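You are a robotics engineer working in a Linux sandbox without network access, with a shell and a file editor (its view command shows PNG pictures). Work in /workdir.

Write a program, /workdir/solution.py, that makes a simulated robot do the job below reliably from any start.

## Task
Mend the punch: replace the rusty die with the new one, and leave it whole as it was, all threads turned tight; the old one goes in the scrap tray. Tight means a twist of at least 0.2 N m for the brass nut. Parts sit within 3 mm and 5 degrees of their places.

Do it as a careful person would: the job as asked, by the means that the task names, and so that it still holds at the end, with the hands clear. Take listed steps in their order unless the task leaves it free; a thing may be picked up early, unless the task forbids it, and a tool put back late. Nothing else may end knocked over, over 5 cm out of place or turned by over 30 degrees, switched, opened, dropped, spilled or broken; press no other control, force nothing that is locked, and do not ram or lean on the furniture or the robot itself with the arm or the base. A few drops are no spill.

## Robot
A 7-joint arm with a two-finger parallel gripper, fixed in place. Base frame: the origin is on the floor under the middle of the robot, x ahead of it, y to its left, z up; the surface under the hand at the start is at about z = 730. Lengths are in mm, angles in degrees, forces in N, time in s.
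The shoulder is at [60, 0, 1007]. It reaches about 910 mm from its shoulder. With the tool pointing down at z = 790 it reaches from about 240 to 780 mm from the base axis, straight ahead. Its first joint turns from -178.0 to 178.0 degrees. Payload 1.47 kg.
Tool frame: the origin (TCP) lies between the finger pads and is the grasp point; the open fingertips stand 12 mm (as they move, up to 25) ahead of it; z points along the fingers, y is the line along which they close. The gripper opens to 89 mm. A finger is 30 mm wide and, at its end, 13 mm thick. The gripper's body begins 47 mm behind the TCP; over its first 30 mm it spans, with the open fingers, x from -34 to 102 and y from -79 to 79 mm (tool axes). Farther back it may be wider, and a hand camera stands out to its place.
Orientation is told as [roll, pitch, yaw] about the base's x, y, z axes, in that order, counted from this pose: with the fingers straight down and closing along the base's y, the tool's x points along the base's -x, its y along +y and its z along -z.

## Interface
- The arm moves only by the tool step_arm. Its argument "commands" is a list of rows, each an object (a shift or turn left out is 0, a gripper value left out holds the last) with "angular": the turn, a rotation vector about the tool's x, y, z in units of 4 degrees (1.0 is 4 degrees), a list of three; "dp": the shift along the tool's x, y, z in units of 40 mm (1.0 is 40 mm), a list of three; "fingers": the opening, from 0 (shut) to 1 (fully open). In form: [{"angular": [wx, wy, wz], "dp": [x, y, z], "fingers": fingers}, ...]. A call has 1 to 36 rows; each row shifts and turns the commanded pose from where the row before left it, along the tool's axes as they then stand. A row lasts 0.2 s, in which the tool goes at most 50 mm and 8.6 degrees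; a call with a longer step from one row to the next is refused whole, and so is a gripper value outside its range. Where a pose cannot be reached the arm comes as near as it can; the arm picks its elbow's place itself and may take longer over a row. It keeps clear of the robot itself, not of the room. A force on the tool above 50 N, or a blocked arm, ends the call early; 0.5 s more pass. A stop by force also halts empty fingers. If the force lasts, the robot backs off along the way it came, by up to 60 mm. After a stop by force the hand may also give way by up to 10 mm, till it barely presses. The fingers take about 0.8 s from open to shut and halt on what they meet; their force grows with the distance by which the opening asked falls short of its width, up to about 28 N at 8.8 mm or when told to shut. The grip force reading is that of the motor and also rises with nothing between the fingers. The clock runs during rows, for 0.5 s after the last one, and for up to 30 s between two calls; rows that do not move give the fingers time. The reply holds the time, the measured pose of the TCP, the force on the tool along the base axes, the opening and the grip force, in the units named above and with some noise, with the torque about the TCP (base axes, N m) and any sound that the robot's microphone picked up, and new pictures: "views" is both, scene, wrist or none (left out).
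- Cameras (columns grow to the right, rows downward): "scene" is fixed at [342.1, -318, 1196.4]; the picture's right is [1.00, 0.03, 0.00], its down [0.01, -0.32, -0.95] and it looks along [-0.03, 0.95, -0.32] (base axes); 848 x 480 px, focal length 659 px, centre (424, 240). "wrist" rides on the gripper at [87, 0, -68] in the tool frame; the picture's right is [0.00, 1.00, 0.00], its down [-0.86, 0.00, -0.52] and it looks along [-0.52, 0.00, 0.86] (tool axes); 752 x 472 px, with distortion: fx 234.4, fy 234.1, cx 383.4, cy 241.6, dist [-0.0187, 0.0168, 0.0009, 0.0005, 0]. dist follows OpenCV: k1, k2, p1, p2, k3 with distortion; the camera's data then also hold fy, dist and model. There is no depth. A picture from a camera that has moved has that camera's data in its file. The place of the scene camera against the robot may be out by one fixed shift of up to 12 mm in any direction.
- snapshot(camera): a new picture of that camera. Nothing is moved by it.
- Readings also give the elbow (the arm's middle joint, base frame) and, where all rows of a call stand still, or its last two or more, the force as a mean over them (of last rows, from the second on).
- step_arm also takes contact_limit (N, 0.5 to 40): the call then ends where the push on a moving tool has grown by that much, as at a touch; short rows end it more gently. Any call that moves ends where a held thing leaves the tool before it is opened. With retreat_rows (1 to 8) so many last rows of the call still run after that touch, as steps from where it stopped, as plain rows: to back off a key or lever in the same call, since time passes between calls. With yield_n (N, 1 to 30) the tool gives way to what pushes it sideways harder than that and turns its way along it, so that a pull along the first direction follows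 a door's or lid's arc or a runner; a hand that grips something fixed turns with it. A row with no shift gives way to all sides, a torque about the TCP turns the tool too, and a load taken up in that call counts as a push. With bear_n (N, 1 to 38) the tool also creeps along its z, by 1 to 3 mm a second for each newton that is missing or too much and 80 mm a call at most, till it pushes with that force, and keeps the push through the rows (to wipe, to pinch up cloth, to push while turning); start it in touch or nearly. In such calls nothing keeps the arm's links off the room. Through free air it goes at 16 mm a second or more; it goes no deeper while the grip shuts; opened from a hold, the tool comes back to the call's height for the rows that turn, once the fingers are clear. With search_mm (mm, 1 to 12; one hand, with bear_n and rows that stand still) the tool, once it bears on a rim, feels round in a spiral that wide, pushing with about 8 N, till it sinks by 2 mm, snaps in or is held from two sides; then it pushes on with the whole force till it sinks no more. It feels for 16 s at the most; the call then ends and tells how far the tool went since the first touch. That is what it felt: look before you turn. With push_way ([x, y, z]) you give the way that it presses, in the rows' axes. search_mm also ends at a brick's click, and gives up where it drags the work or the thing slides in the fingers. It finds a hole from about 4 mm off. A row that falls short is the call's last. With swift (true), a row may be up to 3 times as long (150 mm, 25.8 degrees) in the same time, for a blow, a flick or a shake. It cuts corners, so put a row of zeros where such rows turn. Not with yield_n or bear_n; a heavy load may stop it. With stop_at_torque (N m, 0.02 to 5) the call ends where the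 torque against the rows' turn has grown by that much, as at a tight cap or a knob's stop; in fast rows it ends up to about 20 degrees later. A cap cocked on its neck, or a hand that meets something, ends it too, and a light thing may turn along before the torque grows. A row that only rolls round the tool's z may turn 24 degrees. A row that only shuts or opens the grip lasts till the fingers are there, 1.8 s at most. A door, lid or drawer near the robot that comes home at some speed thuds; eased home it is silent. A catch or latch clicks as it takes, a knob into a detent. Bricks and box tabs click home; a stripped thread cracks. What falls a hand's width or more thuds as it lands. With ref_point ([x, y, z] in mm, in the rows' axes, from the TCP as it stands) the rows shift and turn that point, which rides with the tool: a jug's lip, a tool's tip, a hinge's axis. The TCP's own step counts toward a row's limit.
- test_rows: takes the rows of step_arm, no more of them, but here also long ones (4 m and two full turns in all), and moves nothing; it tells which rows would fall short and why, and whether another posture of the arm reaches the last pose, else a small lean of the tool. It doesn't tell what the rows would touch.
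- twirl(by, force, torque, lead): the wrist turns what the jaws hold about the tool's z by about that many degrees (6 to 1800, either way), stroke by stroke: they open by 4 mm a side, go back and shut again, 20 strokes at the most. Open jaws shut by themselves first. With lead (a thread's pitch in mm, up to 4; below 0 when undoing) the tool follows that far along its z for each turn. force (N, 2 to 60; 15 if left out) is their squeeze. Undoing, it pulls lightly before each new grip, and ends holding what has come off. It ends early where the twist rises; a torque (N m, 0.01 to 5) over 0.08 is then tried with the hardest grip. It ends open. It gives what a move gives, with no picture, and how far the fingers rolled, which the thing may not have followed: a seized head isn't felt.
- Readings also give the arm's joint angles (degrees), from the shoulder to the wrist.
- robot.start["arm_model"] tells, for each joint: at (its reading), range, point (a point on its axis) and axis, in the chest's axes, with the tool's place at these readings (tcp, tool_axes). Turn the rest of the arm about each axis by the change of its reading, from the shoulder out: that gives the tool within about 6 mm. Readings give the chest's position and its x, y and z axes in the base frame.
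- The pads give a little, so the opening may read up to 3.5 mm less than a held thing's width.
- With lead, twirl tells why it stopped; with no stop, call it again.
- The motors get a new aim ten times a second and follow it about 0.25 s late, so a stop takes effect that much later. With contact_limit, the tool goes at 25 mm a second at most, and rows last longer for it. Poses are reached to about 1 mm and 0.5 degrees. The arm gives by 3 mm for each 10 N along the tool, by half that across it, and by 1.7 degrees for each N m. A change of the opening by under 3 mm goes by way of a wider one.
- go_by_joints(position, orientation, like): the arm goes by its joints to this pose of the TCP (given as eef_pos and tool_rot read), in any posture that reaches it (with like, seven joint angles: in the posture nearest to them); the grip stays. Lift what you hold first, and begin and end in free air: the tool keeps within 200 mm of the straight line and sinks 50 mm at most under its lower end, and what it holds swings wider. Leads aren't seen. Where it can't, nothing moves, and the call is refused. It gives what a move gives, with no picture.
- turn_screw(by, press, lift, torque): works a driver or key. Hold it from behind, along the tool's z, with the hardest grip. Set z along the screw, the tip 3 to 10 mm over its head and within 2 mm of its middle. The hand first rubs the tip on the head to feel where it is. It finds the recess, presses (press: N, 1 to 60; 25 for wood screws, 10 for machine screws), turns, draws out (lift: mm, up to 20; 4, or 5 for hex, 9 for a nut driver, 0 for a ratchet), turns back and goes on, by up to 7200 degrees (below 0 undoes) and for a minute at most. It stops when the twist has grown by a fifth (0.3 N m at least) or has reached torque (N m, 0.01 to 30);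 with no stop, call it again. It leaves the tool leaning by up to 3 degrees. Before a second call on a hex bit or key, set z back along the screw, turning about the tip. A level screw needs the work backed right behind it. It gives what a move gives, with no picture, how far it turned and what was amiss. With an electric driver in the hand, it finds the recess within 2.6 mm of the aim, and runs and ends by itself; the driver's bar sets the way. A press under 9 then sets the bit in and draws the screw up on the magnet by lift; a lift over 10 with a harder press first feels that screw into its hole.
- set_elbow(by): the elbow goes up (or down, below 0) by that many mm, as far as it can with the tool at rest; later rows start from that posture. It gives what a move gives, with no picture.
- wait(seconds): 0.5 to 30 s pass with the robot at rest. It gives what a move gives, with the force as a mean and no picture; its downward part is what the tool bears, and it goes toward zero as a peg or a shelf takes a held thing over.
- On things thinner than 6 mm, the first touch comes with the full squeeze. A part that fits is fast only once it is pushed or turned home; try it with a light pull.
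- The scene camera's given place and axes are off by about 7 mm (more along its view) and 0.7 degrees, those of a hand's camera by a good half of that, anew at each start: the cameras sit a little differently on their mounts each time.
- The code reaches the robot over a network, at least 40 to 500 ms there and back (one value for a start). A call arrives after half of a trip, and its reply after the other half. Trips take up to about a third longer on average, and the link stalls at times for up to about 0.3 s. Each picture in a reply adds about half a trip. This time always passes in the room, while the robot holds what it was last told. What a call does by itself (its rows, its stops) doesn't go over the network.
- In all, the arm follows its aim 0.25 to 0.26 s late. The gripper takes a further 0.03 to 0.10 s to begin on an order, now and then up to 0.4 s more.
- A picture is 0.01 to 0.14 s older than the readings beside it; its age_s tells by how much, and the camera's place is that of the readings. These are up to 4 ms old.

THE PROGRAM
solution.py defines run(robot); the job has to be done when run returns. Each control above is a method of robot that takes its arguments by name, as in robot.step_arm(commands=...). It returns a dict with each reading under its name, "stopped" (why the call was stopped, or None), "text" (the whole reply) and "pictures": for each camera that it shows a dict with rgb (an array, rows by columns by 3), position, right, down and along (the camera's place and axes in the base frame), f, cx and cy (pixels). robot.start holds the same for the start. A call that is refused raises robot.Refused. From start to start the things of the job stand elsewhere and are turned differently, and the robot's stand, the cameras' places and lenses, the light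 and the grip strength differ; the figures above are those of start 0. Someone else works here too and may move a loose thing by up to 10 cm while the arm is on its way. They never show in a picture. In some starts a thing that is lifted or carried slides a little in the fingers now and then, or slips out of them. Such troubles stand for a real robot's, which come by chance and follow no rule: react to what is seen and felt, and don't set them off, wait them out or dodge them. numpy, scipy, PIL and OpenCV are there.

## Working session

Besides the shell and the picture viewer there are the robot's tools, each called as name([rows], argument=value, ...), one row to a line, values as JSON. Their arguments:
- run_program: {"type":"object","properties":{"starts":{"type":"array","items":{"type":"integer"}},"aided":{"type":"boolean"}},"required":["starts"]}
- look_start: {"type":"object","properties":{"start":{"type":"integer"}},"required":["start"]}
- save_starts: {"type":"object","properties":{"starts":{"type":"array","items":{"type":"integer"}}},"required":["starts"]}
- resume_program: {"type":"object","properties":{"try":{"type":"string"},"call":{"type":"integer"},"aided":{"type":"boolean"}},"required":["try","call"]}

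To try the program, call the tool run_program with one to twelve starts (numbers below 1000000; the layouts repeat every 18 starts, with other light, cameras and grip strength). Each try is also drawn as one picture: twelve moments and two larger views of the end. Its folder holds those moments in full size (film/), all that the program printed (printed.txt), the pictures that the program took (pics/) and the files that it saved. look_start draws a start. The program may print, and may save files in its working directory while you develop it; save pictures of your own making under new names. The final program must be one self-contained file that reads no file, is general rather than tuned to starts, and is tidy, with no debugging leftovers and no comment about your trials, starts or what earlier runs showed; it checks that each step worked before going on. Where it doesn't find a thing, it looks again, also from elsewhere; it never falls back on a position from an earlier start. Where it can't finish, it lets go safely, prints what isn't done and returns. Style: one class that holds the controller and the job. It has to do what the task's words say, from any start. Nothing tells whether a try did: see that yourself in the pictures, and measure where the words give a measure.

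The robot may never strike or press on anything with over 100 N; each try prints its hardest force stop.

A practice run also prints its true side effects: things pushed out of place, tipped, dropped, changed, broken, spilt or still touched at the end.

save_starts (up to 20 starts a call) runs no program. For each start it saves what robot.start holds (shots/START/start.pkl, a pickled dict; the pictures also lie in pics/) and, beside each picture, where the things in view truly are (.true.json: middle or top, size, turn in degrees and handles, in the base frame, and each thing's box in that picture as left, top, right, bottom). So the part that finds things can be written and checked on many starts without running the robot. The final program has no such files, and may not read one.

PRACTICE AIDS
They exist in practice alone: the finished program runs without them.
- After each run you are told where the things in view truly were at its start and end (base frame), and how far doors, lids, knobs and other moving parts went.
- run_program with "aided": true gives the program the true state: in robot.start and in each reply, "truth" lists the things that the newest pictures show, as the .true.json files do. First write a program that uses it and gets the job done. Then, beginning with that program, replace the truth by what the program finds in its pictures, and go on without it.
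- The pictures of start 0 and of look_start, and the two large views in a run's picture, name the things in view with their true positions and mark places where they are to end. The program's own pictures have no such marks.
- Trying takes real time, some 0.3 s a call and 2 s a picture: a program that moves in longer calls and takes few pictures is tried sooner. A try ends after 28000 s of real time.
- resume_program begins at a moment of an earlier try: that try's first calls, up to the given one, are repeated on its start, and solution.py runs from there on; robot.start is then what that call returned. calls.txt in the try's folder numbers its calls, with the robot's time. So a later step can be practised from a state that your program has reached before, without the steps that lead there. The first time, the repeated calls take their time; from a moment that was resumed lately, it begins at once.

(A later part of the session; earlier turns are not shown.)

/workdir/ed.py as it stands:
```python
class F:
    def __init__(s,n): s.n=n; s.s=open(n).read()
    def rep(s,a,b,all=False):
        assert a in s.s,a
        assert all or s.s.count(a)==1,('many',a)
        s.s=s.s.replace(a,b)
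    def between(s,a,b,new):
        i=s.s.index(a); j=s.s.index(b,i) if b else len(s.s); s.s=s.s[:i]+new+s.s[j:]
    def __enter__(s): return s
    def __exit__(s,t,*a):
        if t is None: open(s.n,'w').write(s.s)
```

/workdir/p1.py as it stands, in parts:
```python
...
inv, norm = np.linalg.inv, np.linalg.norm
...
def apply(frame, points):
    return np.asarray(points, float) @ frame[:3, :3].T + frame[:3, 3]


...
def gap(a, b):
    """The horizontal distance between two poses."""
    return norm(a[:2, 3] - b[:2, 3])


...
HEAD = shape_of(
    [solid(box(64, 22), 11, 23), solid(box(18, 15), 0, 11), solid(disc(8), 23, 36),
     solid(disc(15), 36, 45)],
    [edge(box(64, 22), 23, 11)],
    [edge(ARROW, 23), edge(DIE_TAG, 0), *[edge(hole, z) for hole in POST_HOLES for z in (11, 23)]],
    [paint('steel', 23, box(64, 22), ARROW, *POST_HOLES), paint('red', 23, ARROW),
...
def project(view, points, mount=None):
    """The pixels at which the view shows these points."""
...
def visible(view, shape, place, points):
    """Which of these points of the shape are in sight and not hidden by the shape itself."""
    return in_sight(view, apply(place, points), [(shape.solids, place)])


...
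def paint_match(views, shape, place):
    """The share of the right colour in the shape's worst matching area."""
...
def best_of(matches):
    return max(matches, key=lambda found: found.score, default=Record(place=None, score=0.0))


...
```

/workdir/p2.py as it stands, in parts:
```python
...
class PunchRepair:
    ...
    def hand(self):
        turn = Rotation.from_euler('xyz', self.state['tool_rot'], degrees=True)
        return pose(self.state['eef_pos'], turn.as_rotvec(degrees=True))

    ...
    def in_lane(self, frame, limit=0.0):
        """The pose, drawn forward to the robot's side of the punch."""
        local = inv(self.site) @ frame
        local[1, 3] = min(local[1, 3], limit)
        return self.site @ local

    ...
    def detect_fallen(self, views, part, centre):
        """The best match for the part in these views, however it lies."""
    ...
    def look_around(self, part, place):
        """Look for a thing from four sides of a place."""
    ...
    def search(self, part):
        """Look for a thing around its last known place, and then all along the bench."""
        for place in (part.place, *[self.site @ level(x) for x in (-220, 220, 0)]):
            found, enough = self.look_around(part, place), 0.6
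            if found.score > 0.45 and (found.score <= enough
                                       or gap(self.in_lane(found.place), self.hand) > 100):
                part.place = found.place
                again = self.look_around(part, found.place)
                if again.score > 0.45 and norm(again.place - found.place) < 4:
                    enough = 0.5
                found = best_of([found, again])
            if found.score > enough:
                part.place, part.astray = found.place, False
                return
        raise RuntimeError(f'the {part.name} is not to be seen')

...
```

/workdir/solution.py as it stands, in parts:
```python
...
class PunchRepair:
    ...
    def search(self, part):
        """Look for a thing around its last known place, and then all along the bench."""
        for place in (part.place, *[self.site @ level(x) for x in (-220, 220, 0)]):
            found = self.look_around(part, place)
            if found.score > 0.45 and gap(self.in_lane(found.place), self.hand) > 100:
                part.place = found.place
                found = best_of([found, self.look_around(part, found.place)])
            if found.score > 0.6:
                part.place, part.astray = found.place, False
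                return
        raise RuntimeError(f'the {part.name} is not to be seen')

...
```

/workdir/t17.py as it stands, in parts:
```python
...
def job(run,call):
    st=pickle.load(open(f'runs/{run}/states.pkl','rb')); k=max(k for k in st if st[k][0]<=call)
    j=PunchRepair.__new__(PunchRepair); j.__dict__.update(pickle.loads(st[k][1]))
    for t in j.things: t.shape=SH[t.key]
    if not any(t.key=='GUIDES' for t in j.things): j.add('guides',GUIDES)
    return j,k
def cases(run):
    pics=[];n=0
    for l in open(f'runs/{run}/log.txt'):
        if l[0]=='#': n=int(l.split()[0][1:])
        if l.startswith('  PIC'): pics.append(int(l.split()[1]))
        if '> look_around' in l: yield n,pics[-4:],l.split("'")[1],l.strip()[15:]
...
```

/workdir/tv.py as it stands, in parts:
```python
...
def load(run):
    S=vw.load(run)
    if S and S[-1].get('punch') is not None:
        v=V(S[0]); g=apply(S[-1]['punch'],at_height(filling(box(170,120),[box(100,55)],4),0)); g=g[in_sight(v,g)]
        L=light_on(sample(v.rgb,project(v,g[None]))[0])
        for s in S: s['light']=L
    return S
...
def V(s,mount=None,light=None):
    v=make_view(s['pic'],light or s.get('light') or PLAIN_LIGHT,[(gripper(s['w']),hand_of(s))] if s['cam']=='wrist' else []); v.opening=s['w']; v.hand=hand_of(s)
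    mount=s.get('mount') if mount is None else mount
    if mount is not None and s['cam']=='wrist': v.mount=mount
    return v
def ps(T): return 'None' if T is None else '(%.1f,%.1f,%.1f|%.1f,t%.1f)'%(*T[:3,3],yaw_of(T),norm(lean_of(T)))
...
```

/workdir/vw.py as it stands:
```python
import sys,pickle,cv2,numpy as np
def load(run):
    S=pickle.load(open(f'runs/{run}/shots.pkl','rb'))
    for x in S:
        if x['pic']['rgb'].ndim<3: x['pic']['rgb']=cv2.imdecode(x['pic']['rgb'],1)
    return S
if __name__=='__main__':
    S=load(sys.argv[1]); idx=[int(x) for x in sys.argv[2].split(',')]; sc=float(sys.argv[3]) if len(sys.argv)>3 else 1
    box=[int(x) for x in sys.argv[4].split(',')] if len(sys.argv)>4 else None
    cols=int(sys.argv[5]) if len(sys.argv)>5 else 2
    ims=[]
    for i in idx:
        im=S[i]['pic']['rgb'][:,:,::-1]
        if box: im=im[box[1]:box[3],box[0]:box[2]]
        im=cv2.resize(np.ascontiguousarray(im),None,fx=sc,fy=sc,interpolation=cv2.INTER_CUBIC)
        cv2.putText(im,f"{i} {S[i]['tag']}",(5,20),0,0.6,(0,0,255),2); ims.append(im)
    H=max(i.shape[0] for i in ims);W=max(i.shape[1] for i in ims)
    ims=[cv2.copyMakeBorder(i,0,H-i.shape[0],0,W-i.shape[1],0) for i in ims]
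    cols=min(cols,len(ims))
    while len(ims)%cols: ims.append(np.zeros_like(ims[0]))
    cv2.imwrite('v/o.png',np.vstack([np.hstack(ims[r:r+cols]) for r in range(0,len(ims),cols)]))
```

```bash
cd /workdir && sed -n 1,464p p1.py
```

```text
"""Replace the rusty die of the punch with the new one.

Lengths are in mm, angles in degrees, forces in N; poses are 4 x 4 matrices. The "hand" frame
is the tool frame turned so that z points up: a level hand and the part that it holds have
the same axes, the fingers close along y and the camera rides on the -x side.
"""
from contextlib import suppress
from functools import lru_cache
from itertools import chain, product
from types import SimpleNamespace as Record

import cv2
import numpy as np
from scipy import fft, ndimage
from scipy.spatial import ConvexHull
from scipy.spatial.transform import Rotation

# ---------------------------------------------------------------------------- geometry

UP = np.array([0.0, 0.0, 1.0])
FLIP = np.diag([-1.0, 1.0, -1.0, 1.0])  # between the hand frame and the tool frame
inv, norm = np.linalg.inv, np.linalg.norm


def pose(position=(0, 0, 0), turn=(0, 0, 0)):
    """The pose with this position and rotation vector."""
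    result = np.eye(4)
    result[:3, :3] = Rotation.from_rotvec(np.array(turn, float), degrees=True).as_matrix()
    result[:3, 3] = position
    return result


def level(x=0.0, y=0.0, z=0.0, yaw=0.0):
    """A pose that is turned about the vertical only."""
    return pose((x, y, z), UP * yaw)


def apply(frame, points):
    return np.asarray(points, float) @ frame[:3, :3].T + frame[:3, 3]


def lifted(frame, by):
    return level(z=by) @ frame


def wrap(angle):
    return (angle + 180) % 360 - 180


def lean_of(frame):
    """The shortest rotation that takes the vertical to the frame's z axis."""
    axis = np.cross(UP, frame[:3, 2])
    return axis * np.degrees(np.arctan2(norm(axis), frame[2, 2])) / max(norm(axis), 1e-9)


def yaw_of(frame):
    x, y = (pose(turn=-lean_of(frame)) @ frame)[:2, 0]
    return np.degrees(np.arctan2(y, x))


def rotation_of(frame):
    return Rotation.from_matrix(frame[:3, :3]).as_rotvec(degrees=True)


def gap(a, b):
    """The horizontal distance between two poses."""
    return norm(a[:2, 3] - b[:2, 3])


def upright(frame):
    return level(*frame[:3, 3], yaw_of(frame))


def at_height(xy, z):
    return np.concatenate([xy, np.broadcast_to(z, xy.shape[:-1])[..., None]], -1)


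def grid(centre, cell, cells, z):
    """A square of points around the centre; x grows along its rows."""
    steps = (np.arange(cells) - cells // 2) * cell
    return at_height(np.stack(np.meshgrid(steps, steps), -1) + centre[:2], z)


def box(a, b, x=0.0, y=0.0):
    """The outline of a rectangle with these half sides."""
    return np.array([(a, b), (-a, b), (-a, -b), (a, -b)], float) + (x, y)


def disc(radius, x=0.0, y=0.0):
    angles = np.linspace(0, 2 * np.pi, int(np.clip(3 * radius, 14, 32)), endpoint=False)
    return radius * np.c_[np.cos(angles), np.sin(angles)] + (x, y)


def mirrored(tip, *corners):
    """An outline that is symmetric about x, from its tip on +x and its corners on +y."""
    return np.array([(tip, 0), *corners, *[(x, -y) for x, y in corners[::-1]]], float)


def walls(outline):
    """The outward normals of the sides of a convex, anticlockwise outline."""
    sides = np.roll(outline, -1, 0) - outline
    return np.c_[sides[:, 1], -sides[:, 0]] / norm(sides, axis=1)[:, None]


def inside(outline, xy, margin=0.0):
    """Which points lie in an outline that is grown by the margin."""
    normals = walls(outline)
    return (xy @ normals.T <= (outline * normals).sum(1) + margin).all(-1)


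def shadow(points):
    """The convex outline around these points, seen from above."""
    return points[ConvexHull(points[:, :2]).vertices, :2]


def rim(outline, corner=2.0, spacing=1.8):
    """Evenly spread points on an outline, short of its corners, and their outward normals."""
    points, normals = [], []
    for a, b, normal in zip(outline, np.roll(outline, -1, 0), walls(outline)):
        length = norm(b - a)
        skip = min(corner, length / 4)
        count = int(np.clip((length - 2 * skip) / spacing, 1, 40))
        steps = skip + (np.arange(count) + 0.5) / count * (length - 2 * skip)
        points.append(a + steps[:, None] * (b - a) / length)
        normals.append(np.tile(normal, (count, 1)))
    return np.vstack(points), np.vstack(normals)


def filling(outline, holes, spacing, margin=0.0):
    """Evenly spread points in an outline, that far from its sides and from the holes."""
    steps = [np.linspace(low, high, 2 * int((high - low) / spacing + 1) + 1)[1::2]
             for low, high in zip(outline.min(0), outline.max(0))]
    xy = np.stack(np.meshgrid(*steps), -1).reshape(-1, 2)
    keep = inside(outline, xy, -margin)
    for hole in holes:
        keep &= ~inside(hole, xy, margin)
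    return xy[keep]


def solid(outline, bottom, top, *holes):
    """An upright prism."""
    return Record(outline=outline, bottom=bottom, top=top, holes=holes,
                  corners=np.vstack([at_height(outline, bottom), at_height(outline, top)]))


def edge(outline, top, bottom=None, corner=2.0):
    """Lines to look for: the edges of a prism or, with no bottom, a figure on a face.

    Each row holds a point, the normals of the two faces that meet there, and the wall's height.
    """
    bottom = top if bottom is None else bottom
    xy, normals = rim(outline, corner)
    normals, sides = at_height(normals, 0), at_height(walls(outline), 0)
    groups = [(at_height(xy, z), np.tile(way * UP, (len(xy), 1)), normals, [top - bottom] * len(xy))
              for z, way in ((top, 1), (bottom, -1))]
    groups += [(at_height(outline, z), sides, np.roll(sides, 1, 0), [0] * len(outline))
               for z in np.arange(bottom + corner, top - corner, 2)]
    return np.vstack([np.column_stack(group) for group in groups])


def paint(colours, z, outline, *holes):
    """An area that shows one of these colours."""
    xy = filling(outline, holes, max(1.5, np.ptp(outline, axis=0).min() / 25), 1.5)
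    return Record(colours=colours.split(), points=at_height(xy, z))


def skin(body, spacing):
    """Patches all over a solid: their middles, and their normals scaled by their areas."""
    xy = filling(body.outline, body.holes, spacing)
    area = ConvexHull(body.outline).volume - sum(ConvexHull(hole).volume for hole in body.holes)
    points = [at_height(xy, z) for z in (body.top, body.bottom)]
    areas = [np.tile(way * UP * area / len(xy), (len(xy), 1)) for way in (1, -1)]
    xy, normals = rim(body.outline, 0, spacing)
    area = ConvexHull(body.outline).area * (body.top - body.bottom)
    for z in np.linspace(body.bottom, body.top, 5)[1::2]:
        points.append(at_height(xy, z))
        areas.append(at_height(normals, 0) * area / (2 * len(xy)))
    return np.vstack(points), np.vstack(areas)


def hull(solids):
    """Points on the corners of these solids, and all over their tops and undersides."""
    points = []
    for body in solids:
        xy = np.vstack([body.outline, rim(body.outline, 0, 7)[0], filling(body.outline, (), 12)])
        points += [at_height(xy, body.bottom), at_height(xy, body.top)]
    return np.vstack(points)


def hidden(solids, points, eye):
    """Which points the solids hide from the eye."""
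    result, rays = np.zeros(len(points), bool), eye - points
    for body in solids:
        sides = walls(body.outline)
        normals = np.vstack([at_height(sides, 0), UP, -UP])
        offsets = np.r_[(body.outline * sides).sum(1), body.top, -body.bottom] - 0.15
        rates = rays @ normals.T + 1e-9
        crossings = (offsets - points @ normals.T) / rates
        ends = np.where(rates < 0, crossings, 0).max(1), np.where(rates > 0, crossings, 1).min(1)
        hit = ends[0] < ends[1]
        for hole in body.holes:
            passage = (points + np.array(ends)[..., None] * rays)[..., :2]
            hit &= ~inside(hole, passage, 0.15).all(0)
        result |= hit
    return result


def fingertip(opening):
    """How far the fingertips stand below the hand's origin."""
    return np.interp(opening, (0, 27, 36, 49, 67, 89), (24.6, 25, 24.7, 23, 19.6, 11.8))


def gripper(opening):
    """The solids of the gripper in the hand frame, a little too large."""
    tip, inner = -fingertip(opening), opening / 2 - 1
    solids = [solid(box(25, 80), 47, 52)]
    for side in (1, -1):
        solids.append(solid(box(17, 8.5, 0, side * (inner + 8.5)), tip - 2, tip + 24))
        solids.append(solid(box(22, 20, 0, side * (inner + 20)), tip + 24, 47))
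    return solids


@lru_cache
def hand_hull(opening):
    """Points on the fingertips, and points on the rest of the hand, its camera and the wrist."""
    tip, middle = -fingertip(opening), opening / 2 + 6.5
    tips = [solid(box(15, 6.5, 0, side * middle), tip, tip + 15) for side in (1, -1)]
    links = [solid(box(20, 14, 0, side * (middle + 9)), tip + 30, 25) for side in (1, -1)]
    body = [solid(box(68, 79, -34), 47, 77), solid(box(12, 40, -108), 75, 100),
            solid(disc(57), 88, 150), solid(disc(60), 200, 280)]
    return hull(tips), hull(links + body)


# ---------------------------------------------------------------------------- the parts
# Each part has its origin in the middle of its underside; the +x end of a tag is pointed.

POSTS = (-50.0, 50.0)
POST_HOLES = [disc(5.5, x) for x in POSTS]
DIE_TAG = mirrored(18.2, (16.2, 9.2), (11.2, 15.3), (-18, 11.6))
PAD_TAG = mirrored(19.4, (17.2, 9.7), (11.9, 16.3), (-19.5, 11.8))
ARROW = np.array([(-35.9, 0), (-22, -7.9), (-22, 7.9)])


def shape_of(solids, edges=(), marks=(), paints=(), colours='', shiny=False, face=0, turn=360,
             reversible=False, width=0, grip=0, slack=1.2):
    """A model: its solids, their edges, the figures on their faces and their painted areas.

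    Its face is the height of its main outline, and a turn by so many degrees maps it onto itself
    (0: any); a reversible part is the same upside down. The fingers close on its width, with the
    hand at the height of the grip. The slack is how many pixels its edges may be out.
    """
    lines = np.vstack([np.zeros((0, 10)), *edges, *marks])
    return Record(solids=solids, lines=lines, paints=paints, colours=colours.split(), shiny=shiny,
                  outer=np.arange(len(lines)) < sum(map(len, edges)), face=face, turn=turn,
                  reversible=reversible, width=width, grip=grip, slack=slack, hull=hull(solids),
                  middle=solids[0].corners.mean(0))


CHUTE = shape_of([solid(box(19, 10, 0, -42), 6, 22)], colours='brass')
PUNCH = shape_of(
    [solid(box(95, 50), 0, 6), solid(box(72, 36), 6, 22), solid(box(65, 26), 22, 66),
     solid(disc(15), 78, 88), *CHUTE.solids, *[solid(disc(13.1, x), 71, 80.5) for x in POSTS]],
    [edge(box(95, 50), 6, 0), *[edge(disc(13.1, x), 81, 71) for x in POSTS]],
    [edge(disc(4.1, x), 80.5) for x in POSTS],
    [paint('green', 6, box(95, 50), box(72, 60)), paint('red', 66, ARROW),
     *[paint('brass', 81, disc(13, x), disc(4, x)) for x in POSTS]],
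    face=6)
BASE = shape_of([solid(box(95, 50), 0, 12), solid(box(72, 36), 6, 22)], colours='green')
GUIDES = shape_of(
    [*[solid(disc(4, x), 22, 80) for x in POSTS],
     *[solid(box(3, 32, x), 22, 30) for x in (-34, 34)],
     *[solid(box(8, 3, x, y), 22, 30) for x in (-29, 29) for y in (-29, 29)]], colours='steel')
NUT = shape_of(
    [solid(disc(13.1), 5, 15), solid(disc(8), 0, 5)],
    [edge(disc(13.1), 15, 5)], [edge(disc(4.15), 15), edge(disc(4.15), 0), edge(disc(8), 0)],
    [paint('brass', 15, disc(13.1), disc(4.2)), paint('brass', 5, disc(13.1), disc(8))],
    'brass', face=15, turn=0, width=26.4, grip=27.5)
HEAD = shape_of(
    [solid(box(64, 22), 11, 23), solid(box(18, 15), 0, 11), solid(disc(8), 23, 36),
     solid(disc(15), 36, 45)],
    [edge(box(64, 22), 23, 11)],
    [edge(ARROW, 23), edge(DIE_TAG, 0), *[edge(hole, z) for hole in POST_HOLES for z in (11, 23)]],
    [paint('steel', 23, box(64, 22), ARROW, *POST_HOLES), paint('red', 23, ARROW),
     paint('steel', 23, -ARROW), paint('steel', 11, box(64, 22), *POST_HOLES)],
    'steel', True, face=23, width=44, grip=36)
PAD = shape_of(
    [solid(box(64, 25), 0, 14, PAD_TAG)],
    [edge(box(64, 25), 14, 0)], [edge(outline, 14) for outline in (PAD_TAG, *POST_HOLES)],
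    [paint('red', 14, box(64, 25), PAD_TAG, *POST_HOLES)],
    'red', face=14, reversible=True, width=50, grip=25.5)
NEW_DIE, RUSTY_DIE = (shape_of(
    [solid(box(30, 25), 0, 18, DIE_TAG)],
    [edge(box(30, 25), 18, 0)], [edge(DIE_TAG, 18, corner=1)],
    [paint(colours, 18, box(30, 25), DIE_TAG)],
    colours, shiny, face=18, reversible=True, width=50, grip=27)
    for colours, shiny in (('steel wood', True), ('rust', False)))
TRAY = shape_of(
    [solid(box(64.3, 54.3), 0, 30, box(60, 50)), solid(box(60, 50), 0, 4)],
    [edge(box(64.3, 54.3), 30, 0, corner=15)], [],
    [paint('blue', 30, box(64, 54), box(45, 35))],
    'blue', face=30, turn=180, slack=2.5)

# ---------------------------------------------------------------------------- vision

PLAIN_LIGHT = Record(warm=0.0, yellow=0.0, blue=135.0)


def light_on(bench):
    """The colour cast, and the level of blue, that these pixels of the bench show."""
    unclipped = np.log(bench[bench.max(1) < 250] + 4)
    if len(unclipped) < 30:
        return Record(warm=0.0, yellow=0.0, blue=np.median(bench[:, 2]))
    warm, yellow = np.median(-np.diff(unclipped), 0) - (0.145, 0.235)
    return Record(warm=warm, yellow=yellow, blue=np.median(bench[:, 2]))


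def colour_masks(rgb, light):
    """Which pixels may have which colour, judged by ratios that shade and exposure leave alone."""
    red, green, blue = cv2.split(cv2.blur(rgb, (3, 3)))
    warm = np.log((red + 4) / (green + 4)) - light.warm
    yellow = np.log((green + 4) / (blue + 4)) - light.yellow
    glare = green > 248  # clipped, and so yellower than it looks
    return {'red': warm > 0.6, 'blue': yellow < -0.25,
            'green': (warm < -0.06) & (yellow > 0.02) & (green < 160),
            'brass': (abs(warm - 0.2) < 0.3) & ((yellow > 0.55) | glare & (blue < 205)),
            'wood': ((warm > 0.07) | (red > 248)) & (warm < 0.25) & (yellow < 0.42) & (green > 45)
            & ((yellow > 0.15) | glare & (blue < min(1.4 * light.blue, 251))),
            'rust': (warm > 0.27) & (warm < 0.9) & (yellow > 0.1) & (yellow < 0.7),
            'steel': (abs(warm) < 0.13) & (abs(yellow + 0.02) < 0.17) & (green > 36)}


def make_view(picture, light, cover=()):
    """A picture with its camera. The cover lists solids that may block it, with their pose."""
    camera = pose(picture['position'])
    camera[:3, :3] = np.array([picture['right'], picture['down'], picture['along']]).T
    rgb = np.asarray(picture['rgb'], np.float32)
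    return Record(rgb=rgb, masks=colour_masks(rgb, light), camera=camera, mount=np.eye(4),
                  cover=list(cover), dist=picture.get('dist', np.zeros(5)),
                  focal=np.array([picture['f'], picture.get('fy', picture['f'])]),
                  centre=np.array([picture['cx'], picture['cy']]))


def altered(record, **changes):
    return Record(**{**vars(record), **changes})


def eye_of(view):
    return (view.camera @ view.mount)[:3, 3]


def project(view, points, mount=None):
    """The pixels at which the view shows these points."""
    local = apply(inv(view.camera @ (view.mount if mount is None else mount)), points)
    depth = np.maximum(local[..., 2], 1.0)
    x, y = np.clip(local[..., 0] / depth, -3, 3), np.clip(local[..., 1] / depth, -3, 3)
    k1, k2, p1, p2, k3 = view.dist
    square = x * x + y * y
    radial = 1 + square * (k1 + square * (k2 + square * k3))
    bent = np.stack([x * radial + 2 * p1 * x * y + p2 * (square + 2 * x * x),
                     y * radial + p1 * (square + 2 * y * y) + 2 * p2 * x * y], -1)
    return np.where(local[..., 2:] > 1, bent * view.focal + view.centre, -100.0)


def sample(image, pixels):
    """The image at a two-dimensional array of pixel positions."""
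    return cv2.remap(np.asarray(image, np.float32), pixels.astype(np.float32), None,
                     cv2.INTER_LINEAR)


def in_sight(view, points, cover=()):
    """Which points are in the picture and not behind its cover, nor behind this further cover."""
    pixels = project(view, points)
    seen = ((pixels > 4) & (pixels < np.array(view.rgb.shape[1::-1]) - 5)).all(-1)
    for solids, place in (*view.cover, *cover):
        local = inv(place)
        seen[seen] = ~hidden(solids, apply(local, points[seen]), apply(local, eye_of(view)))
    return seen


def visible(view, shape, place, points):
    """Which of these points of the shape are in sight and not hidden by the shape itself."""
    return in_sight(view, apply(place, points), [(shape.solids, place)])


def visible_edges(view, shape, place):
    """The shape's edge points that this view shows clearly, and their directions.

    A matt part is seen by its silhouette. A shiny one is seen by the faces that look up,
    for its other faces mirror the bench.
    """
    points, first, second, wall = np.split(shape.lines, (3, 6, 9), axis=1)
    rays = apply(inv(place), eye_of(view)) - points
    facing = np.array([(rays * normals).sum(1) for normals in (first, second)])
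    keep = (facing[0] > 0) != (facing[1] > 0)
    if shape.shiny:
        bright = (facing > 0) & (np.array([first, second]) @ place[2, :3] > 0.5)
        side = facing[1] * wall[:, 0] * view.focal[0] / (rays ** 2).sum(1)
        apart = (side < 0.7) | (side > 3)  # two close edges blur into one
        keep = np.where(shape.outer, bright[0] & apart | bright[1], keep)
    keep[keep] = visible(view, shape, place, points[keep])
    tangents = np.cross(first[keep], second[keep])
    return points[keep], tangents / norm(tangents, axis=1, keepdims=True)


def face_lines(shape):
    """The edge points of the shape's main face, and their outward normals."""
    lines = shape.lines[(shape.lines[:, 2] == shape.face) & (shape.lines[:, 5] > 0)]
    return lines[:, :2], lines[:, 6:8]


def nearest_edges(view, points, tangents, reach):
    """Search across each projected point: the edge's pixel, its normal and its contrast."""
    pixels = project(view, points)
    along = project(view, points + 0.1 * tangents) - pixels
    along /= np.maximum(norm(along, axis=1, keepdims=True), 1e-9)
    across = along[:, ::-1] * (1, -1)
    steps = np.arange(-reach - 1, reach + 1.01, 0.5)
    line = pixels[:, None] + across[:, None] * steps[:, None]
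    profile = sum(sample(view.rgb, line + along[:, None] * shift) for shift in (-1, 0, 1)) / 3
    slope = norm(profile[:, 2:] - profile[:, :-2], axis=2)
    before, here, after, steps = slope[:, :-2], slope[:, 1:-1], slope[:, 2:], steps[2:-2]
    peaks = here * (here >= before) * (here >= after)
    best = np.arange(len(points)), (np.sqrt(peaks) * np.exp(-(steps / reach) ** 2)).argmax(1)
    bend = np.minimum(before[best] - 2 * here[best] + after[best], -1e-6)
    offset = steps[best[1]] + np.clip(0.25 * (before[best] - after[best]) / bend, -0.5, 0.5)
    return pixels + across * offset[:, None], across, peaks[best]


def paint_match(views, shape, place):
    """The share of the right colour in the shape's worst matching area."""
    shares = []
    for area in shape.paints:
        if 'steel' in area.colours and abs(place[2, 2]) < 0.7:
            continue  # a steep face mirrors what lies around it
        hits = []
        for view in views:
            points = area.points[visible(view, shape, place, area.points)]
            columns, rows = project(view, apply(place, points)).round().astype(int).T
            hits.extend(np.any([view.masks[name][rows, columns] for name in area.colours], 0))
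        if len(hits) > 0.2 * len(area.points):
            shares.append(np.mean(hits))
    return min(shares, default=0.5 * shape.shiny)


FLAT = (5, 5, 0, 0, 0, 5)  # how far a fit may move a part: shifts, then turns, in its own axes
LOOSE = (5, 5, 4, 5, 8, 5)
SLIDING = (5, 1, 4, 1, 8, 1)
FREE = (6, 6, 6, 12, 12, 12)
RIGID = (0, 0, 0, 0, 0, 0)
ZOOM = (0, 0, 8, 0, 0, 0)  # the same for the camera on its mount
MOUNT = (4, 4, 6, 0.4, 0.4, 0.4)


def match_edges(view, shape, place, reach):
    """Pair the shape's edge points with the edges that the picture shows near them."""
    points, tangents = visible_edges(view, shape, place)
    if len(points) < 15:
        return []
    pixels, normals, contrast = nearest_edges(view, apply(place, points),
                                              tangents @ place[:3, :3].T, reach)
    return [Record(view=view, points=points, pixels=pixels, normals=normals,
                   weights=np.clip(contrast / 8 - 0.5, 0, 1))]
```

```bash
cd /workdir && sed -n 517,670p p1.py; cat t17.py
```

```text
def scan(view, shape, centre, radius, floor, count=4):
    """Likely places for the shape standing at this height, found in a top view of the area."""
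    size = np.abs(shape.solids[0].outline).max()
    cell = np.clip(size / 25, 1.2, 3.0)
    cells = fft.next_fast_len(int(2 * (radius + size) / cell))
    ground = grid(centre, cell, cells, floor + shape.face)
    pixels = project(view, ground)
    top = sample(cv2.GaussianBlur(view.rgb, (0, 0), 0.8), pixels)
    gradient = (cv2.Sobel(top, -1, 1, 0) + 1j * cv2.Sobel(top, -1, 0, 1)) / 8
    lines = (gradient ** 2).sum(-1)  # squared, so that an edge's sign does not count
    lines = ndimage.gaussian_filter(lines / (np.abs(lines) + 40), 0.7)
    area = shape.paints[0]
    colour = sample(np.any([view.masks[name] for name in area.colours], 0), pixels)
    spectra = [fft.fft2(image.astype(np.complex64)) for image in (lines, colour)]
    xy, normals = (array @ (1, 1j) for array in face_lines(shape))

    def correlate(spectrum, points, values):
        stencil = np.zeros((cells, cells), np.complex64)
        index = np.round(points / cell)
        np.add.at(stencil, (index.imag.astype(int), index.real.astype(int)), values / len(points))
        return fft.ifft2(spectrum * fft.fft2(stencil).conj()).real

    best, yaws = np.zeros((cells, cells)), np.zeros((cells, cells))
    for yaw in np.arange(0, 180 if shape.turn else 1, 5.0):
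        turn = np.exp(1j * np.radians(yaw))
        score = correlate(spectra[0], xy * turn, (normals * turn) ** 2)
        score *= np.clip(correlate(spectra[1], area.points[:, :2] @ (1, 1j) * turn, 1) / 0.6, 0, 1)
        yaws[score > best], best = yaw, np.maximum(best, score)
    best[norm((ground - centre)[..., :2], axis=-1) > radius] = 0
    peaks = np.argwhere((best == ndimage.maximum_filter(best, int(size / cell))) & (best > 0.12))
    peaks = sorted(map(tuple, peaks), key=lambda peak: -best[peak])[:count]
    return [level(*ground[peak][:2], floor, yaws[peak]) for peak in peaks]


def resting_fit(view, shape, places):
    """Fit the shape at the height and tilt of the guesses, unless the picture clearly differs."""
    flat = best_fit(view, shape, places)
    if not flat.score:
        return flat
    loose = fit([view], shape, flat.place, LOOSE, reaches=(7, 4, 2.5, 2))
    return loose if loose.score > flat.score + 0.07 else flat


def bench_around(view, shape, place):
    """The share of bare bench in a ring around a part."""
    xy, normals = rim(shape.solids[0].outline)
    ring = at_height(xy + 14 * normals, 0)
    ring = apply(place, ring[visible(view, shape, place, ring)])
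    return sample(view.masks['wood'], project(view, ring[None])).mean() if len(ring) else 0.0


def ground_point(eye, points, floor):
    """Where the eye sees these points against a floor at this height."""
    rays = points - eye
    return eye[:2] + rays[..., :2] * (floor - eye[2]) / np.minimum(rays[..., 2:], -10)


def colour_chart(view, shape, ground, bench, things):
    """How far the view speaks for or against the shape covering each point of a ground grid.

    Nothing speaks for it off the bench, and little where a known thing looks alike.
    """
    eye, pixels = eye_of(view), project(view, ground)
    corner, cell = ground[0, 0], ground[1, 1, 0] - ground[0, 0, 0]
    votes = sample(np.where(view.masks[shape.colours[0]], ~view.masks['wood'], -1), pixels)
    for thing in things:
        covered = np.zeros(votes.shape, np.uint8)
        for body in thing.shape.solids:
            xy = ground_point(eye, apply(thing.place, body.corners), corner[2]) - corner[:2]
            cv2.fillConvexPoly(covered, (shadow(xy) / cell).round().astype(np.int32), 1)
        covered = ndimage.binary_dilation(covered)
        alike = shape.colours[0] in thing.shape.colours
        votes[covered] = np.clip(votes[covered], -0.4, 0.1 if alike else 1)
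    votes = np.where(bench, votes, np.minimum(votes, 0)) * in_sight(view, ground)
    return Record(votes=cv2.GaussianBlur(votes, (0, 0), 0.8), cell=np.float32(cell),
                  corner=np.float32(corner), eye=np.float32(eye))


def votes_at(chart, points):
    xy = ground_point(chart.eye, np.float32(points), chart.corner[2]) - chart.corner[:2]
    return sample(chart.votes, xy / chart.cell)


def colour_blobs(charts, centre, radius, wanted):
    """Clouds of wanted points for which several charts vote, the strongest first."""
    steps = np.arange(-radius, radius, 4.0)
    heights = charts[0].corner[2] + np.arange(4, 132, 4)
    points = np.stack(np.meshgrid(centre[0] + steps, centre[1] + steps, heights), -1)
    votes = sum(votes_at(chart, points.reshape(len(steps), -1, 3)) for chart in charts)
    votes = ndimage.gaussian_filter(votes.reshape(points.shape[:3]), 0.7) * wanted(points[:, :, :1])
    blobs = []
    while len(blobs) < 4 and votes.max() > 1.2:
        near = norm(points - points.reshape(-1, 3)[votes.argmax()], axis=-1) < 70
        blobs.append(points[near & (votes > 0.7 * votes.max())])
        votes[near] = 0
    return blobs


def rate_poses(charts, shape, patches, middles, turns):
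    """The votes that the shape's main solid collects with its middle and its turn as given."""
    points, areas = patches
    axes = turns.as_matrix().transpose(0, 2, 1)
    spots, normals = middles[:, None] + (points - shape.middle) @ axes, areas @ axes
    total = 0
    for chart in charts:
        sight = (chart.eye - middles) / norm(chart.eye - middles, axis=1, keepdims=True)
        shown = np.maximum(normals @ sight[..., None], 0)[..., 0]
        if shape.shiny:
            mirrored_rise = 2 * shown * normals[..., 2] / (areas ** 2).sum(1) - sight[:, 2:]
            shown *= np.clip(0.5 + 2 * mirrored_rise, 0, 1)
        total += (shown * votes_at(chart, spots)).sum(1)
    sunk = np.maximum(charts[0].corner[2] - 1 - spots[..., 2].min(1), 0)
    return total - sunk * 0.1 * np.abs(total)


def likely_poses(charts, shape, blob, count=3):
    """Different poses, of any tilt, in which the shape fills a blob best; a random search."""
    random, number = np.random.default_rng(0), 4000
    body = shape.solids[0]
    patches = skin(body, np.clip(np.ptp(body.outline) / 8, 4, 8))
    resting = Rotation.from_rotvec(random.uniform(0, 2 * np.pi, (number, 1)) * UP)
    resting *= Rotation.create_group('O')[random.integers(24, size=number)]
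    turns = Rotation.concatenate([resting, Rotation.from_quat(random.normal(size=(number, 4)))])
    middles = random.choice(blob, len(turns))
    middles -= turns.apply(random.choice(patches[0], len(turns)) - shape.middle)
    rating = rate_poses(charts, shape, patches, middles, turns)
    for keep, rounds, spread in ((400, 20, 1), (150, 30, 0.7), (80, 40, 0.4), (40, 40, 0.2)):
        best = np.argsort(-rating)[:keep]
        middles, turns, rating = middles[best], turns[best], rating[best]
        for _ in range(rounds):
            steps = random.normal(size=(keep, 6)) * (random.random((keep, 6)) < 0.5) * spread
            trial = middles + 6 * steps[:, :3], Rotation.from_rotvec(steps[:, 3:] / 4) * turns
            new = rate_poses(charts, shape, patches, *trial)
            gain = new > rating
            middles[gain], turns[gain], rating[gain] = trial[0][gain], trial[1][gain], new[gain]
    poses = []
    for k in np.argsort(-rating):
        found = pose(middles[k], turns[k].as_rotvec(degrees=True))
        if all(gap(found, other) > 6 or abs(found[:3, 2] @ other[:3, 2]) < 0.96 for other in poses):
            poses.append(found)
    return [found @ pose(-shape.middle) for found in poses[:count]]


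def fit_any_way(views, shape, places, floor):
    """The best of the fits from these guesses, each also tried turned round and upside down."""
    matches = []
    for place, flip, yaw in product(places, (0, 180), range(0, max(shape.turn, 1), 90)):
        guess = place @ pose(shape.middle, (flip, 0, 0)) @ level(yaw=yaw) @ pose(-shape.middle)
        found = fit(views, shape, guess, FREE, reaches=(9, 5, 3, 2))
        found.score -= 0.05 * max(floor - 2 - apply(found.place, shape.hull)[:, 2].min(), 0)
        matches.append(found)
    return best_of(matches)


# replay look_around detections from logged runs
import time,re,sys
from tv import *
exec(open('p2.py').read())
SH=dict(BASE=BASE,GUIDES=GUIDES,CHUTE=CHUTE,NUT=NUT,HEAD=HEAD,PAD=PAD,NEW_DIE=NEW_DIE,RUSTY_DIE=RUSTY_DIE,TRAY=TRAY)
def job(run,call):
    st=pickle.load(open(f'runs/{run}/states.pkl','rb')); k=max(k for k in st if st[k][0]<=call)
    j=PunchRepair.__new__(PunchRepair); j.__dict__.update(pickle.loads(st[k][1]))
    for t in j.things: t.shape=SH[t.key]
    if not any(t.key=='GUIDES' for t in j.things): j.add('guides',GUIDES)
    return j,k
def cases(run):
    pics=[];n=0
    for l in open(f'runs/{run}/log.txt'):
        if l[0]=='#': n=int(l.split()[0][1:])
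        if l.startswith('  PIC'): pics.append(int(l.split()[1]))
        if '> look_around' in l: yield n,pics[-4:],l.split("'")[1],l.strip()[15:]
if __name__=='__main__':
  for run in sys.argv[1:]:
    S=load(run)
    for n,idx,name,old in cases(run):
        j,k=job(run,n); part=[t for t in j.things if t.name==name]
        part=part[1] if name=='nut' and k in(2,10) else part[0]
        part.astray=True; views=[V(S[i]) for i in idx]; t=time.time()
        f=j.detect_fallen(views,part,views[0].hand[:3,3])
        print(run[4:],n,old,'->',ps(None if f.place is None else inv(j.punch)@f.place),'%.2f'%f.score,'%.0fs'%(time.time()-t),flush=True)
```

```bash
cd /workdir && cat > t22.py <<'EOF'
import t17,sys
from t17 import *
run='047_start204'; S=load(run)
for n,idx,name,old in cases(run):
    j,k=job(run,n); part=j.head; part.astray=True; views=[V(S[i]) for i in idx]
    f=j.detect_fallen(views,part,views[0].hand[:3,3])
    sh=[]
    for area in HEAD.paints:
        hits=[]
        for view in views:
            p=area.points[visible(view,HEAD,f.place,area.points)]
            c,r=project(view,apply(f.place,p)).round().astype(int).T
            hits.append((len(p),round(float(np.mean(np.any([view.masks[m][r,c] for m in area.colours],0))),2) if len(p) else None))
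        sh.append(hits)
    print(n,old,ps(inv(j.punch)@f.place),'%.2f'%f.score,'paint %.2f'%paint_match(views,HEAD,f.place),sh,flush=True)
EOF
cat tv.py; OMP_NUM_THREADS=1 python t22.py
```

```text
import time,sys,pickle
from p1 import *
import vw
def load(run):
    S=vw.load(run)
    if S and S[-1].get('punch') is not None:
        v=V(S[0]); g=apply(S[-1]['punch'],at_height(filling(box(170,120),[box(100,55)],4),0)); g=g[in_sight(v,g)]
        L=light_on(sample(v.rgb,project(v,g[None]))[0])
        for s in S: s['light']=L
    return S
def hand_of(s):
    H=pose(s['eef_pos']); H[:3,:3]=Rotation.from_euler('xyz',s['tool_rot'],degrees=True).as_matrix(); return H
def V(s,mount=None,light=None):
    v=make_view(s['pic'],light or s.get('light') or PLAIN_LIGHT,[(gripper(s['w']),hand_of(s))] if s['cam']=='wrist' else []); v.opening=s['w']; v.hand=hand_of(s)
    mount=s.get('mount') if mount is None else mount
    if mount is not None and s['cam']=='wrist': v.mount=mount
    return v
def ps(T): return 'None' if T is None else '(%.1f,%.1f,%.1f|%.1f,t%.1f)'%(*T[:3,3],yaw_of(T),norm(lean_of(T)))
def ms(M): return np.round([*M[:3,3],*rotation_of(M)],2).tolist()
def draw(v,items,half=None,sc=2):
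    im=cv2.resize(v.rgb[:,:,::-1].astype(np.uint8),None,fx=sc,fy=sc,interpolation=cv2.INTER_CUBIC)
    for sh,T in items:
        P,_=visible_edges(v,sh,T)
        for q in project(v,apply(T,P)): cv2.circle(im,tuple(np.round(((q+.5)*sc-.5)*16).astype(int).tolist()),12,(255,0,255),-1,cv2.LINE_AA,4)
    if half:
        c=(project(v,apply(items[0][1],[0,0,items[0][0].face]))*sc).astype(int); im=cv2.getRectSubPix(im,(2*half[0],2*half[1]),(float(c[0]),float(c[1])))
    return im
def sheet(ims,cols,name='v/o.png'):
    ims=list(ims)
    while len(ims)%cols: ims.append(0*ims[0])
    cv2.imwrite(name,np.vstack([np.hstack(ims[i:i+cols]) for i in range(0,len(ims),cols)]))
STARTS=(1,2,4,6,7,8,9,12,13,15,16,17)
510 'head', '(79.3,-1.3,34.6|-2.4,t42.1)', 0.53) (102.0,-2.1,59.9|178.9,t138.0) 0.63 paint 0.60 [[(0, None), (0, None), (0, None), (0, None)], [(0, None), (0, None), (0, None), (0, None)], [(0, None), (0, None), (0, None), (0, None)], [(907, 0.55), (287, 0.09), (864, 0.59), (1049, 0.78)]]
519 'head', '(107.7,19.8,72.4|-23.8,t150.3)', 0.41) (-56.8,-24.9,74.6|-89.3,t87.2) 0.29 paint 1.00 [[(1337, 0.05), (0, None), (0, None), (0, None)], [(25, 1.0), (0, None), (0, None), (0, None)], [(25, 0.0), (0, None), (0, None), (0, None)], [(0, None), (0, None), (955, 0.01), (3, 0.0)]]
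529 'head', '(113.1,6.0,16.3|-0.1,t24.4)', 0.87) (113.1,6.0,16.3|-0.1,t24.4) 0.87 paint 1.00 [[(1259, 1.0), (972, 1.0), (1243, 1.0), (552, 1.0)], [(25, 1.0), (25, 1.0), (25, 1.0), (0, None)], [(25, 1.0), (14, 1.0), (25, 1.0), (13, 1.0)], [(0, None), (0, None), (0, None), (0, None)]]
539 'head', '(112.9,5.9,15.9|0.0,t24.7)', 0.8) (112.9,5.9,15.9|0.0,t24.7) 0.80 paint 0.99 [[(1242, 0.99), (1055, 0.97), (1206, 0.99), (1244, 1.0)], [(25, 1.0), (25, 1.0), (25, 1.0), (25, 1.0)], [(23, 1.0), (0, None), (12, 1.0), (25, 1.0)], [(0, None), (0, None), (0, None), (0, None)]]
566 'head', '(202.7,-4.0,-1.0|-59.9,t0.6)', 0.92) (202.7,-4.0,-1.0|-59.9,t0.7) 0.92 paint 1.00 [[(1240, 1.0), (1243, 1.0), (1221, 1.0), (1241, 1.0)], [(18, 1.0), (25, 1.0), (25, 1.0), (25, 1.0)], [(25, 1.0), (25, 1.0), (25, 1.0), (25, 1.0)], [(0, None), (0, None), (0, None), (0, None)]]
588 'head', '(210.2,4.5,-0.9|-55.4,t0.1)', 0.93) (210.2,4.5,-0.9|-55.4,t0.1) 0.93 paint 0.99 [[(1219, 0.99), (1116, 0.99), (1218, 1.0), (1239, 1.0)], [(25, 1.0), (25, 0.96), (25, 1.0), (25, 1.0)], [(25, 1.0), (25, 1.0), (16, 1.0), (25, 1.0)], [(0, None), (0, None), (0, None), (0, None)]]
```

```bash
cd /workdir && cat > e_.py <<'EOF'
from ed import F
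with F('p1.py') as f:
    f.rep("abs(place[2, 2]) < 0.7:","abs(place[2, 2]) < 0.82:")
with F('p2.py') as f:
    f.between('''            found, enough = self.look_around(part, place), 0.6''','''                part.place, part.astray = found.place, False
                return
        raise RuntimeError(f'the {part.name} is not''',
'''            found = self.look_around(part, place)
            if found.score > 0.45 and (found.score <= 0.6
                                       or gap(self.in_lane(found.place), self.hand) > 100):
                part.place = found.place
                found = best_of([found, self.look_around(part, found.place)])
            if found.score > 0.6:
''')
EOF
python e_.py; OMP_NUM_THREADS=1 python t22.py | cut -c1-150; grep -l "look_around" runs/04[0-6]*/log.txt | wc -l; (OMP_NUM_THREADS=1 timeout 500 python t17.py $(grep -lE "look_around \('(head|new die)" runs/04[0-6]*/log.txt | cut -d/ -f2 | head -8) 2>&1 | cut -c1-170)
```

```text
< truncated: earlier output is in /tmp/bash_jobs.1000/3b7efdddb190/stdout >
art0 339 'head', '(-200.8,-31.0,-1.3|1.3,t0.9)', 0.94) -> (-200.8,-31.0,-1.3|1.3,t0.8) 0.94 7s
start1 221 'head', '(0.1,1.1,42.2|-0.1,t1.7)', 0.89) -> (0.1,1.1,42.2|-0.1,t1.7) 0.89 9s
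start1 243 'head', '(-0.2,0.3,42.1|-0.2,t1.2)', 0.88) -> (-0.2,0.2,42.1|-0.2,t1.2) 0.89 9s
start1 270 'head', '(209.4,-78.4,-1.2|0.1,t0.6)', 0.89) -> (209.4,-78.4,-1.2|0.1,t0.6) 0.89 7s
start1 325 'rusty die', '(12.3,110.4,29.2|4.3,t101.9)', 0.49) -> (12.5,110.4,29.2|4.5,t101.9) 0.49 5s
start1 334 'rusty die', '(16.8,107.9,27.5|1.6,t93.0)', 0.5) -> (15.4,107.5,27.6|3.2,t92.9) 0.49 10s
start1 344 'rusty die', '(12.2,110.2,29.4|3.8,t101.9)', 0.49) -> (12.2,110.1,29.5|3.7,t102.0) 0.49 6s
start1 353 'rusty die', '(15.7,106.4,33.5|-174.0,t103.6)', 0.4) -> (14.7,89.0,29.1|-9.7,t76.5) 0.42 14s
start1 363 'rusty die', '(13.0,106.0,28.3|4.6,t90.5)', 0.76) -> (12.6,110.0,29.8|4.5,t101.7) 0.52 6s
start1 390 'rusty die', '(362.8,-9.5,-1.2|59.7,t1.1)', 0.96) -> (362.8,-9.5,-1.2|59.7,t1.1) 0.96 3s
start11 250 'head', '(-0.0,0.1,42.8|-0.4,t1.0)', 0.92) -> (-0.0,0.1,42.8|-0.4,t1.0) 0.92 8s
start11 272 'head', '(-0.1,0.4,42.7|-0.1,t1.0)', 0.93) -> (-0.1,0.4,42.7|-0.1,t1.0) 0.92 6s
start11 311 'pad', '(59.0,-1.4,27.3|1.0,t23.7)', 0.82) -> (59.0,-1.4,27.3|1.0,t23.7) 0.82 6s
start11 338 'pad', '(327.1,4.8,-0.9|120.3,t0.3)', 0.88) -> (327.1,4.8,-0.9|120.3,t0.3) 0.88 5s
start11 376 'rusty die', '(4.6,8.1,28.5|0.6,t0.6)', 0.87) -> (4.6,8.1,28.5|0.6,t0.3) 0.88 4s
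start11 402 'rusty die', '(-9.3,0.3,25.7|2.2,t7.8)', 0.0) -> (-261.4,90.9,3.5|95.4,t0.3) 0.85 3s
start11 411 'rusty die', '(-5.2,-0.9,25.0|1.5,t12.2)', 0.0) -> (-261.4,91.1,3.4|95.2,t0.1) 0.81 3s
start11 422 'rusty die', '(2.2,0.2,22.6|-2.5,t11.1)', 0.0) -> (2.2,0.2,22.6|-2.5,t11.1) 0.00 3s
start11 432 'rusty die', '(0.4,-0.2,24.0|-0.3,t5.1)', 0.0) -> (-258.0,91.7,7.0|-5.6,t13.9) 0.54 9s
start13 254 'head', '(0.4,0.7,42.5|0.1,t1.0)', 0.93) -> (0.4,0.7,42.5|0.1,t1.0) 0.93 7s
start13 280 'head', '(-191.4,-18.2,-0.8|-4.0,t1.2)', 0.94) -> (-191.4,-18.2,-0.8|-4.0,t1.2) 0.94 7s
start13 321 'pad', '(186.0,2.1,11.6|-4.1,t11.2)', 0.91) -> (186.0,2.1,11.6|-4.2,t11.2) 0.91 9s
start13 349 'pad', '(298.8,12.0,-0.7|120.2,t0.2)', 0.93) -> (298.8,12.0,-0.7|120.2,t0.2) 0.93 5s
start13 370 'pad', '(300.6,0.4,-0.9|175.4,t0.2)', 0.91) -> (300.6,0.4,-0.9|175.4,t0.1) 0.91 6s
start13 448 'pad', '(131.1,0.9,-0.7|-91.2,t0.2)', 0.91) -> (131.1,0.9,-0.7|-91.2,t0.2) 0.91 6s
start13 475 'pad', '(312.9,3.2,-0.8|150.2,t0.1)', 0.94) -> (312.9,3.2,-0.8|150.2,t0.1) 0.94 9s
start15 199 'nut', '(120.7,-3.2,-0.5|-46.3,t4.5)', 0.89) -> (120.8,-2.4,-0.8|128.2,t3.0) 0.90 5s
start15 263 'rusty die', '(-294.2,-23.9,-1.3|-142.9,t1.0)', 0.94) -> (-294.2,-23.9,-1.3|-142.9,t1.0) 0.94 6s
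start15 319 'pad', '(-182.0,-67.6,-1.5|0.2,t0.4)', 0.9) -> (-182.0,-67.6,-1.4|0.2,t0.4) 0.90 9s
start15 345 'pad', '(-306.6,-50.6,-1.3|150.2,t0.3)', 0.89) -> (-306.6,-50.6,-1.3|150.2,t0.3) 0.89 9s
start15 368 'pad', '(-14.4,-0.6,79.7|7.4,t0.2)', 0.84) -> (-14.4,-0.6,79.7|7.4,t0.2) 0.84 7s
start15 406 'head', '(131.4,-97.2,-1.1|-1.1,t1.2)', 0.91) -> (131.4,-97.2,-1.1|-1.1,t1.2) 0.91 15s
start16 229 'pad', '(-0.2,-0.1,39.9|0.1,t0.4)', 0.9) -> (-0.2,-0.1,39.9|0.1,t0.4) 0.90 12s
start16 251 'pad', '(0.0,0.1,39.8|0.0,t0.0)', 0.91) -> (0.0,0.0,39.9|0.0,t0.1) 0.91 8s
start16 274 'pad', '(-0.1,-0.0,39.7|-0.2,t0.4)', 0.91) -> (-0.1,0.0,39.7|-0.2,t0.3) 0.91 8s
start16 312 'rusty die', '(-261.1,19.0,-0.8|86.1,t0.8)', 0.8) -> (-261.1,19.0,-0.8|86.1,t0.8) 0.80 4s
start16 357 'new die', '(155.5,-17.6,-0.8|52.3,t0.6)', 0.94) -> (155.5,-17.6,-0.8|52.3,t0.6) 0.94 4s
start16 366 'new die', '(155.5,-17.8,-0.8|52.1,t0.1)', 0.97) -> (155.4,-17.8,-0.8|52.1,t0.1) 0.97 7s
start16 395 'new die', '(356.7,-6.7,-1.0|-150.1,t0.2)', 0.93) -> (356.7,-6.7,-1.0|-150.1,t0.2) 0.93 7s
start17 204 'nut', '(225.8,1.3,14.0|161.0,t176.9)', 0.79) -> (225.8,1.3,14.0|-92.4,t177.0) 0.80 6s
start17 213 'nut', '(225.8,1.3,14.6|-109.3,t179.2)', 0.8) -> (225.8,1.3,14.6|-41.2,t179.3) 0.80 5s
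start17 240 'nut', '(217.7,-0.
Still running in the background as job /tmp/bash_jobs.1000/3b7efdddb190 (pid 4584).
```

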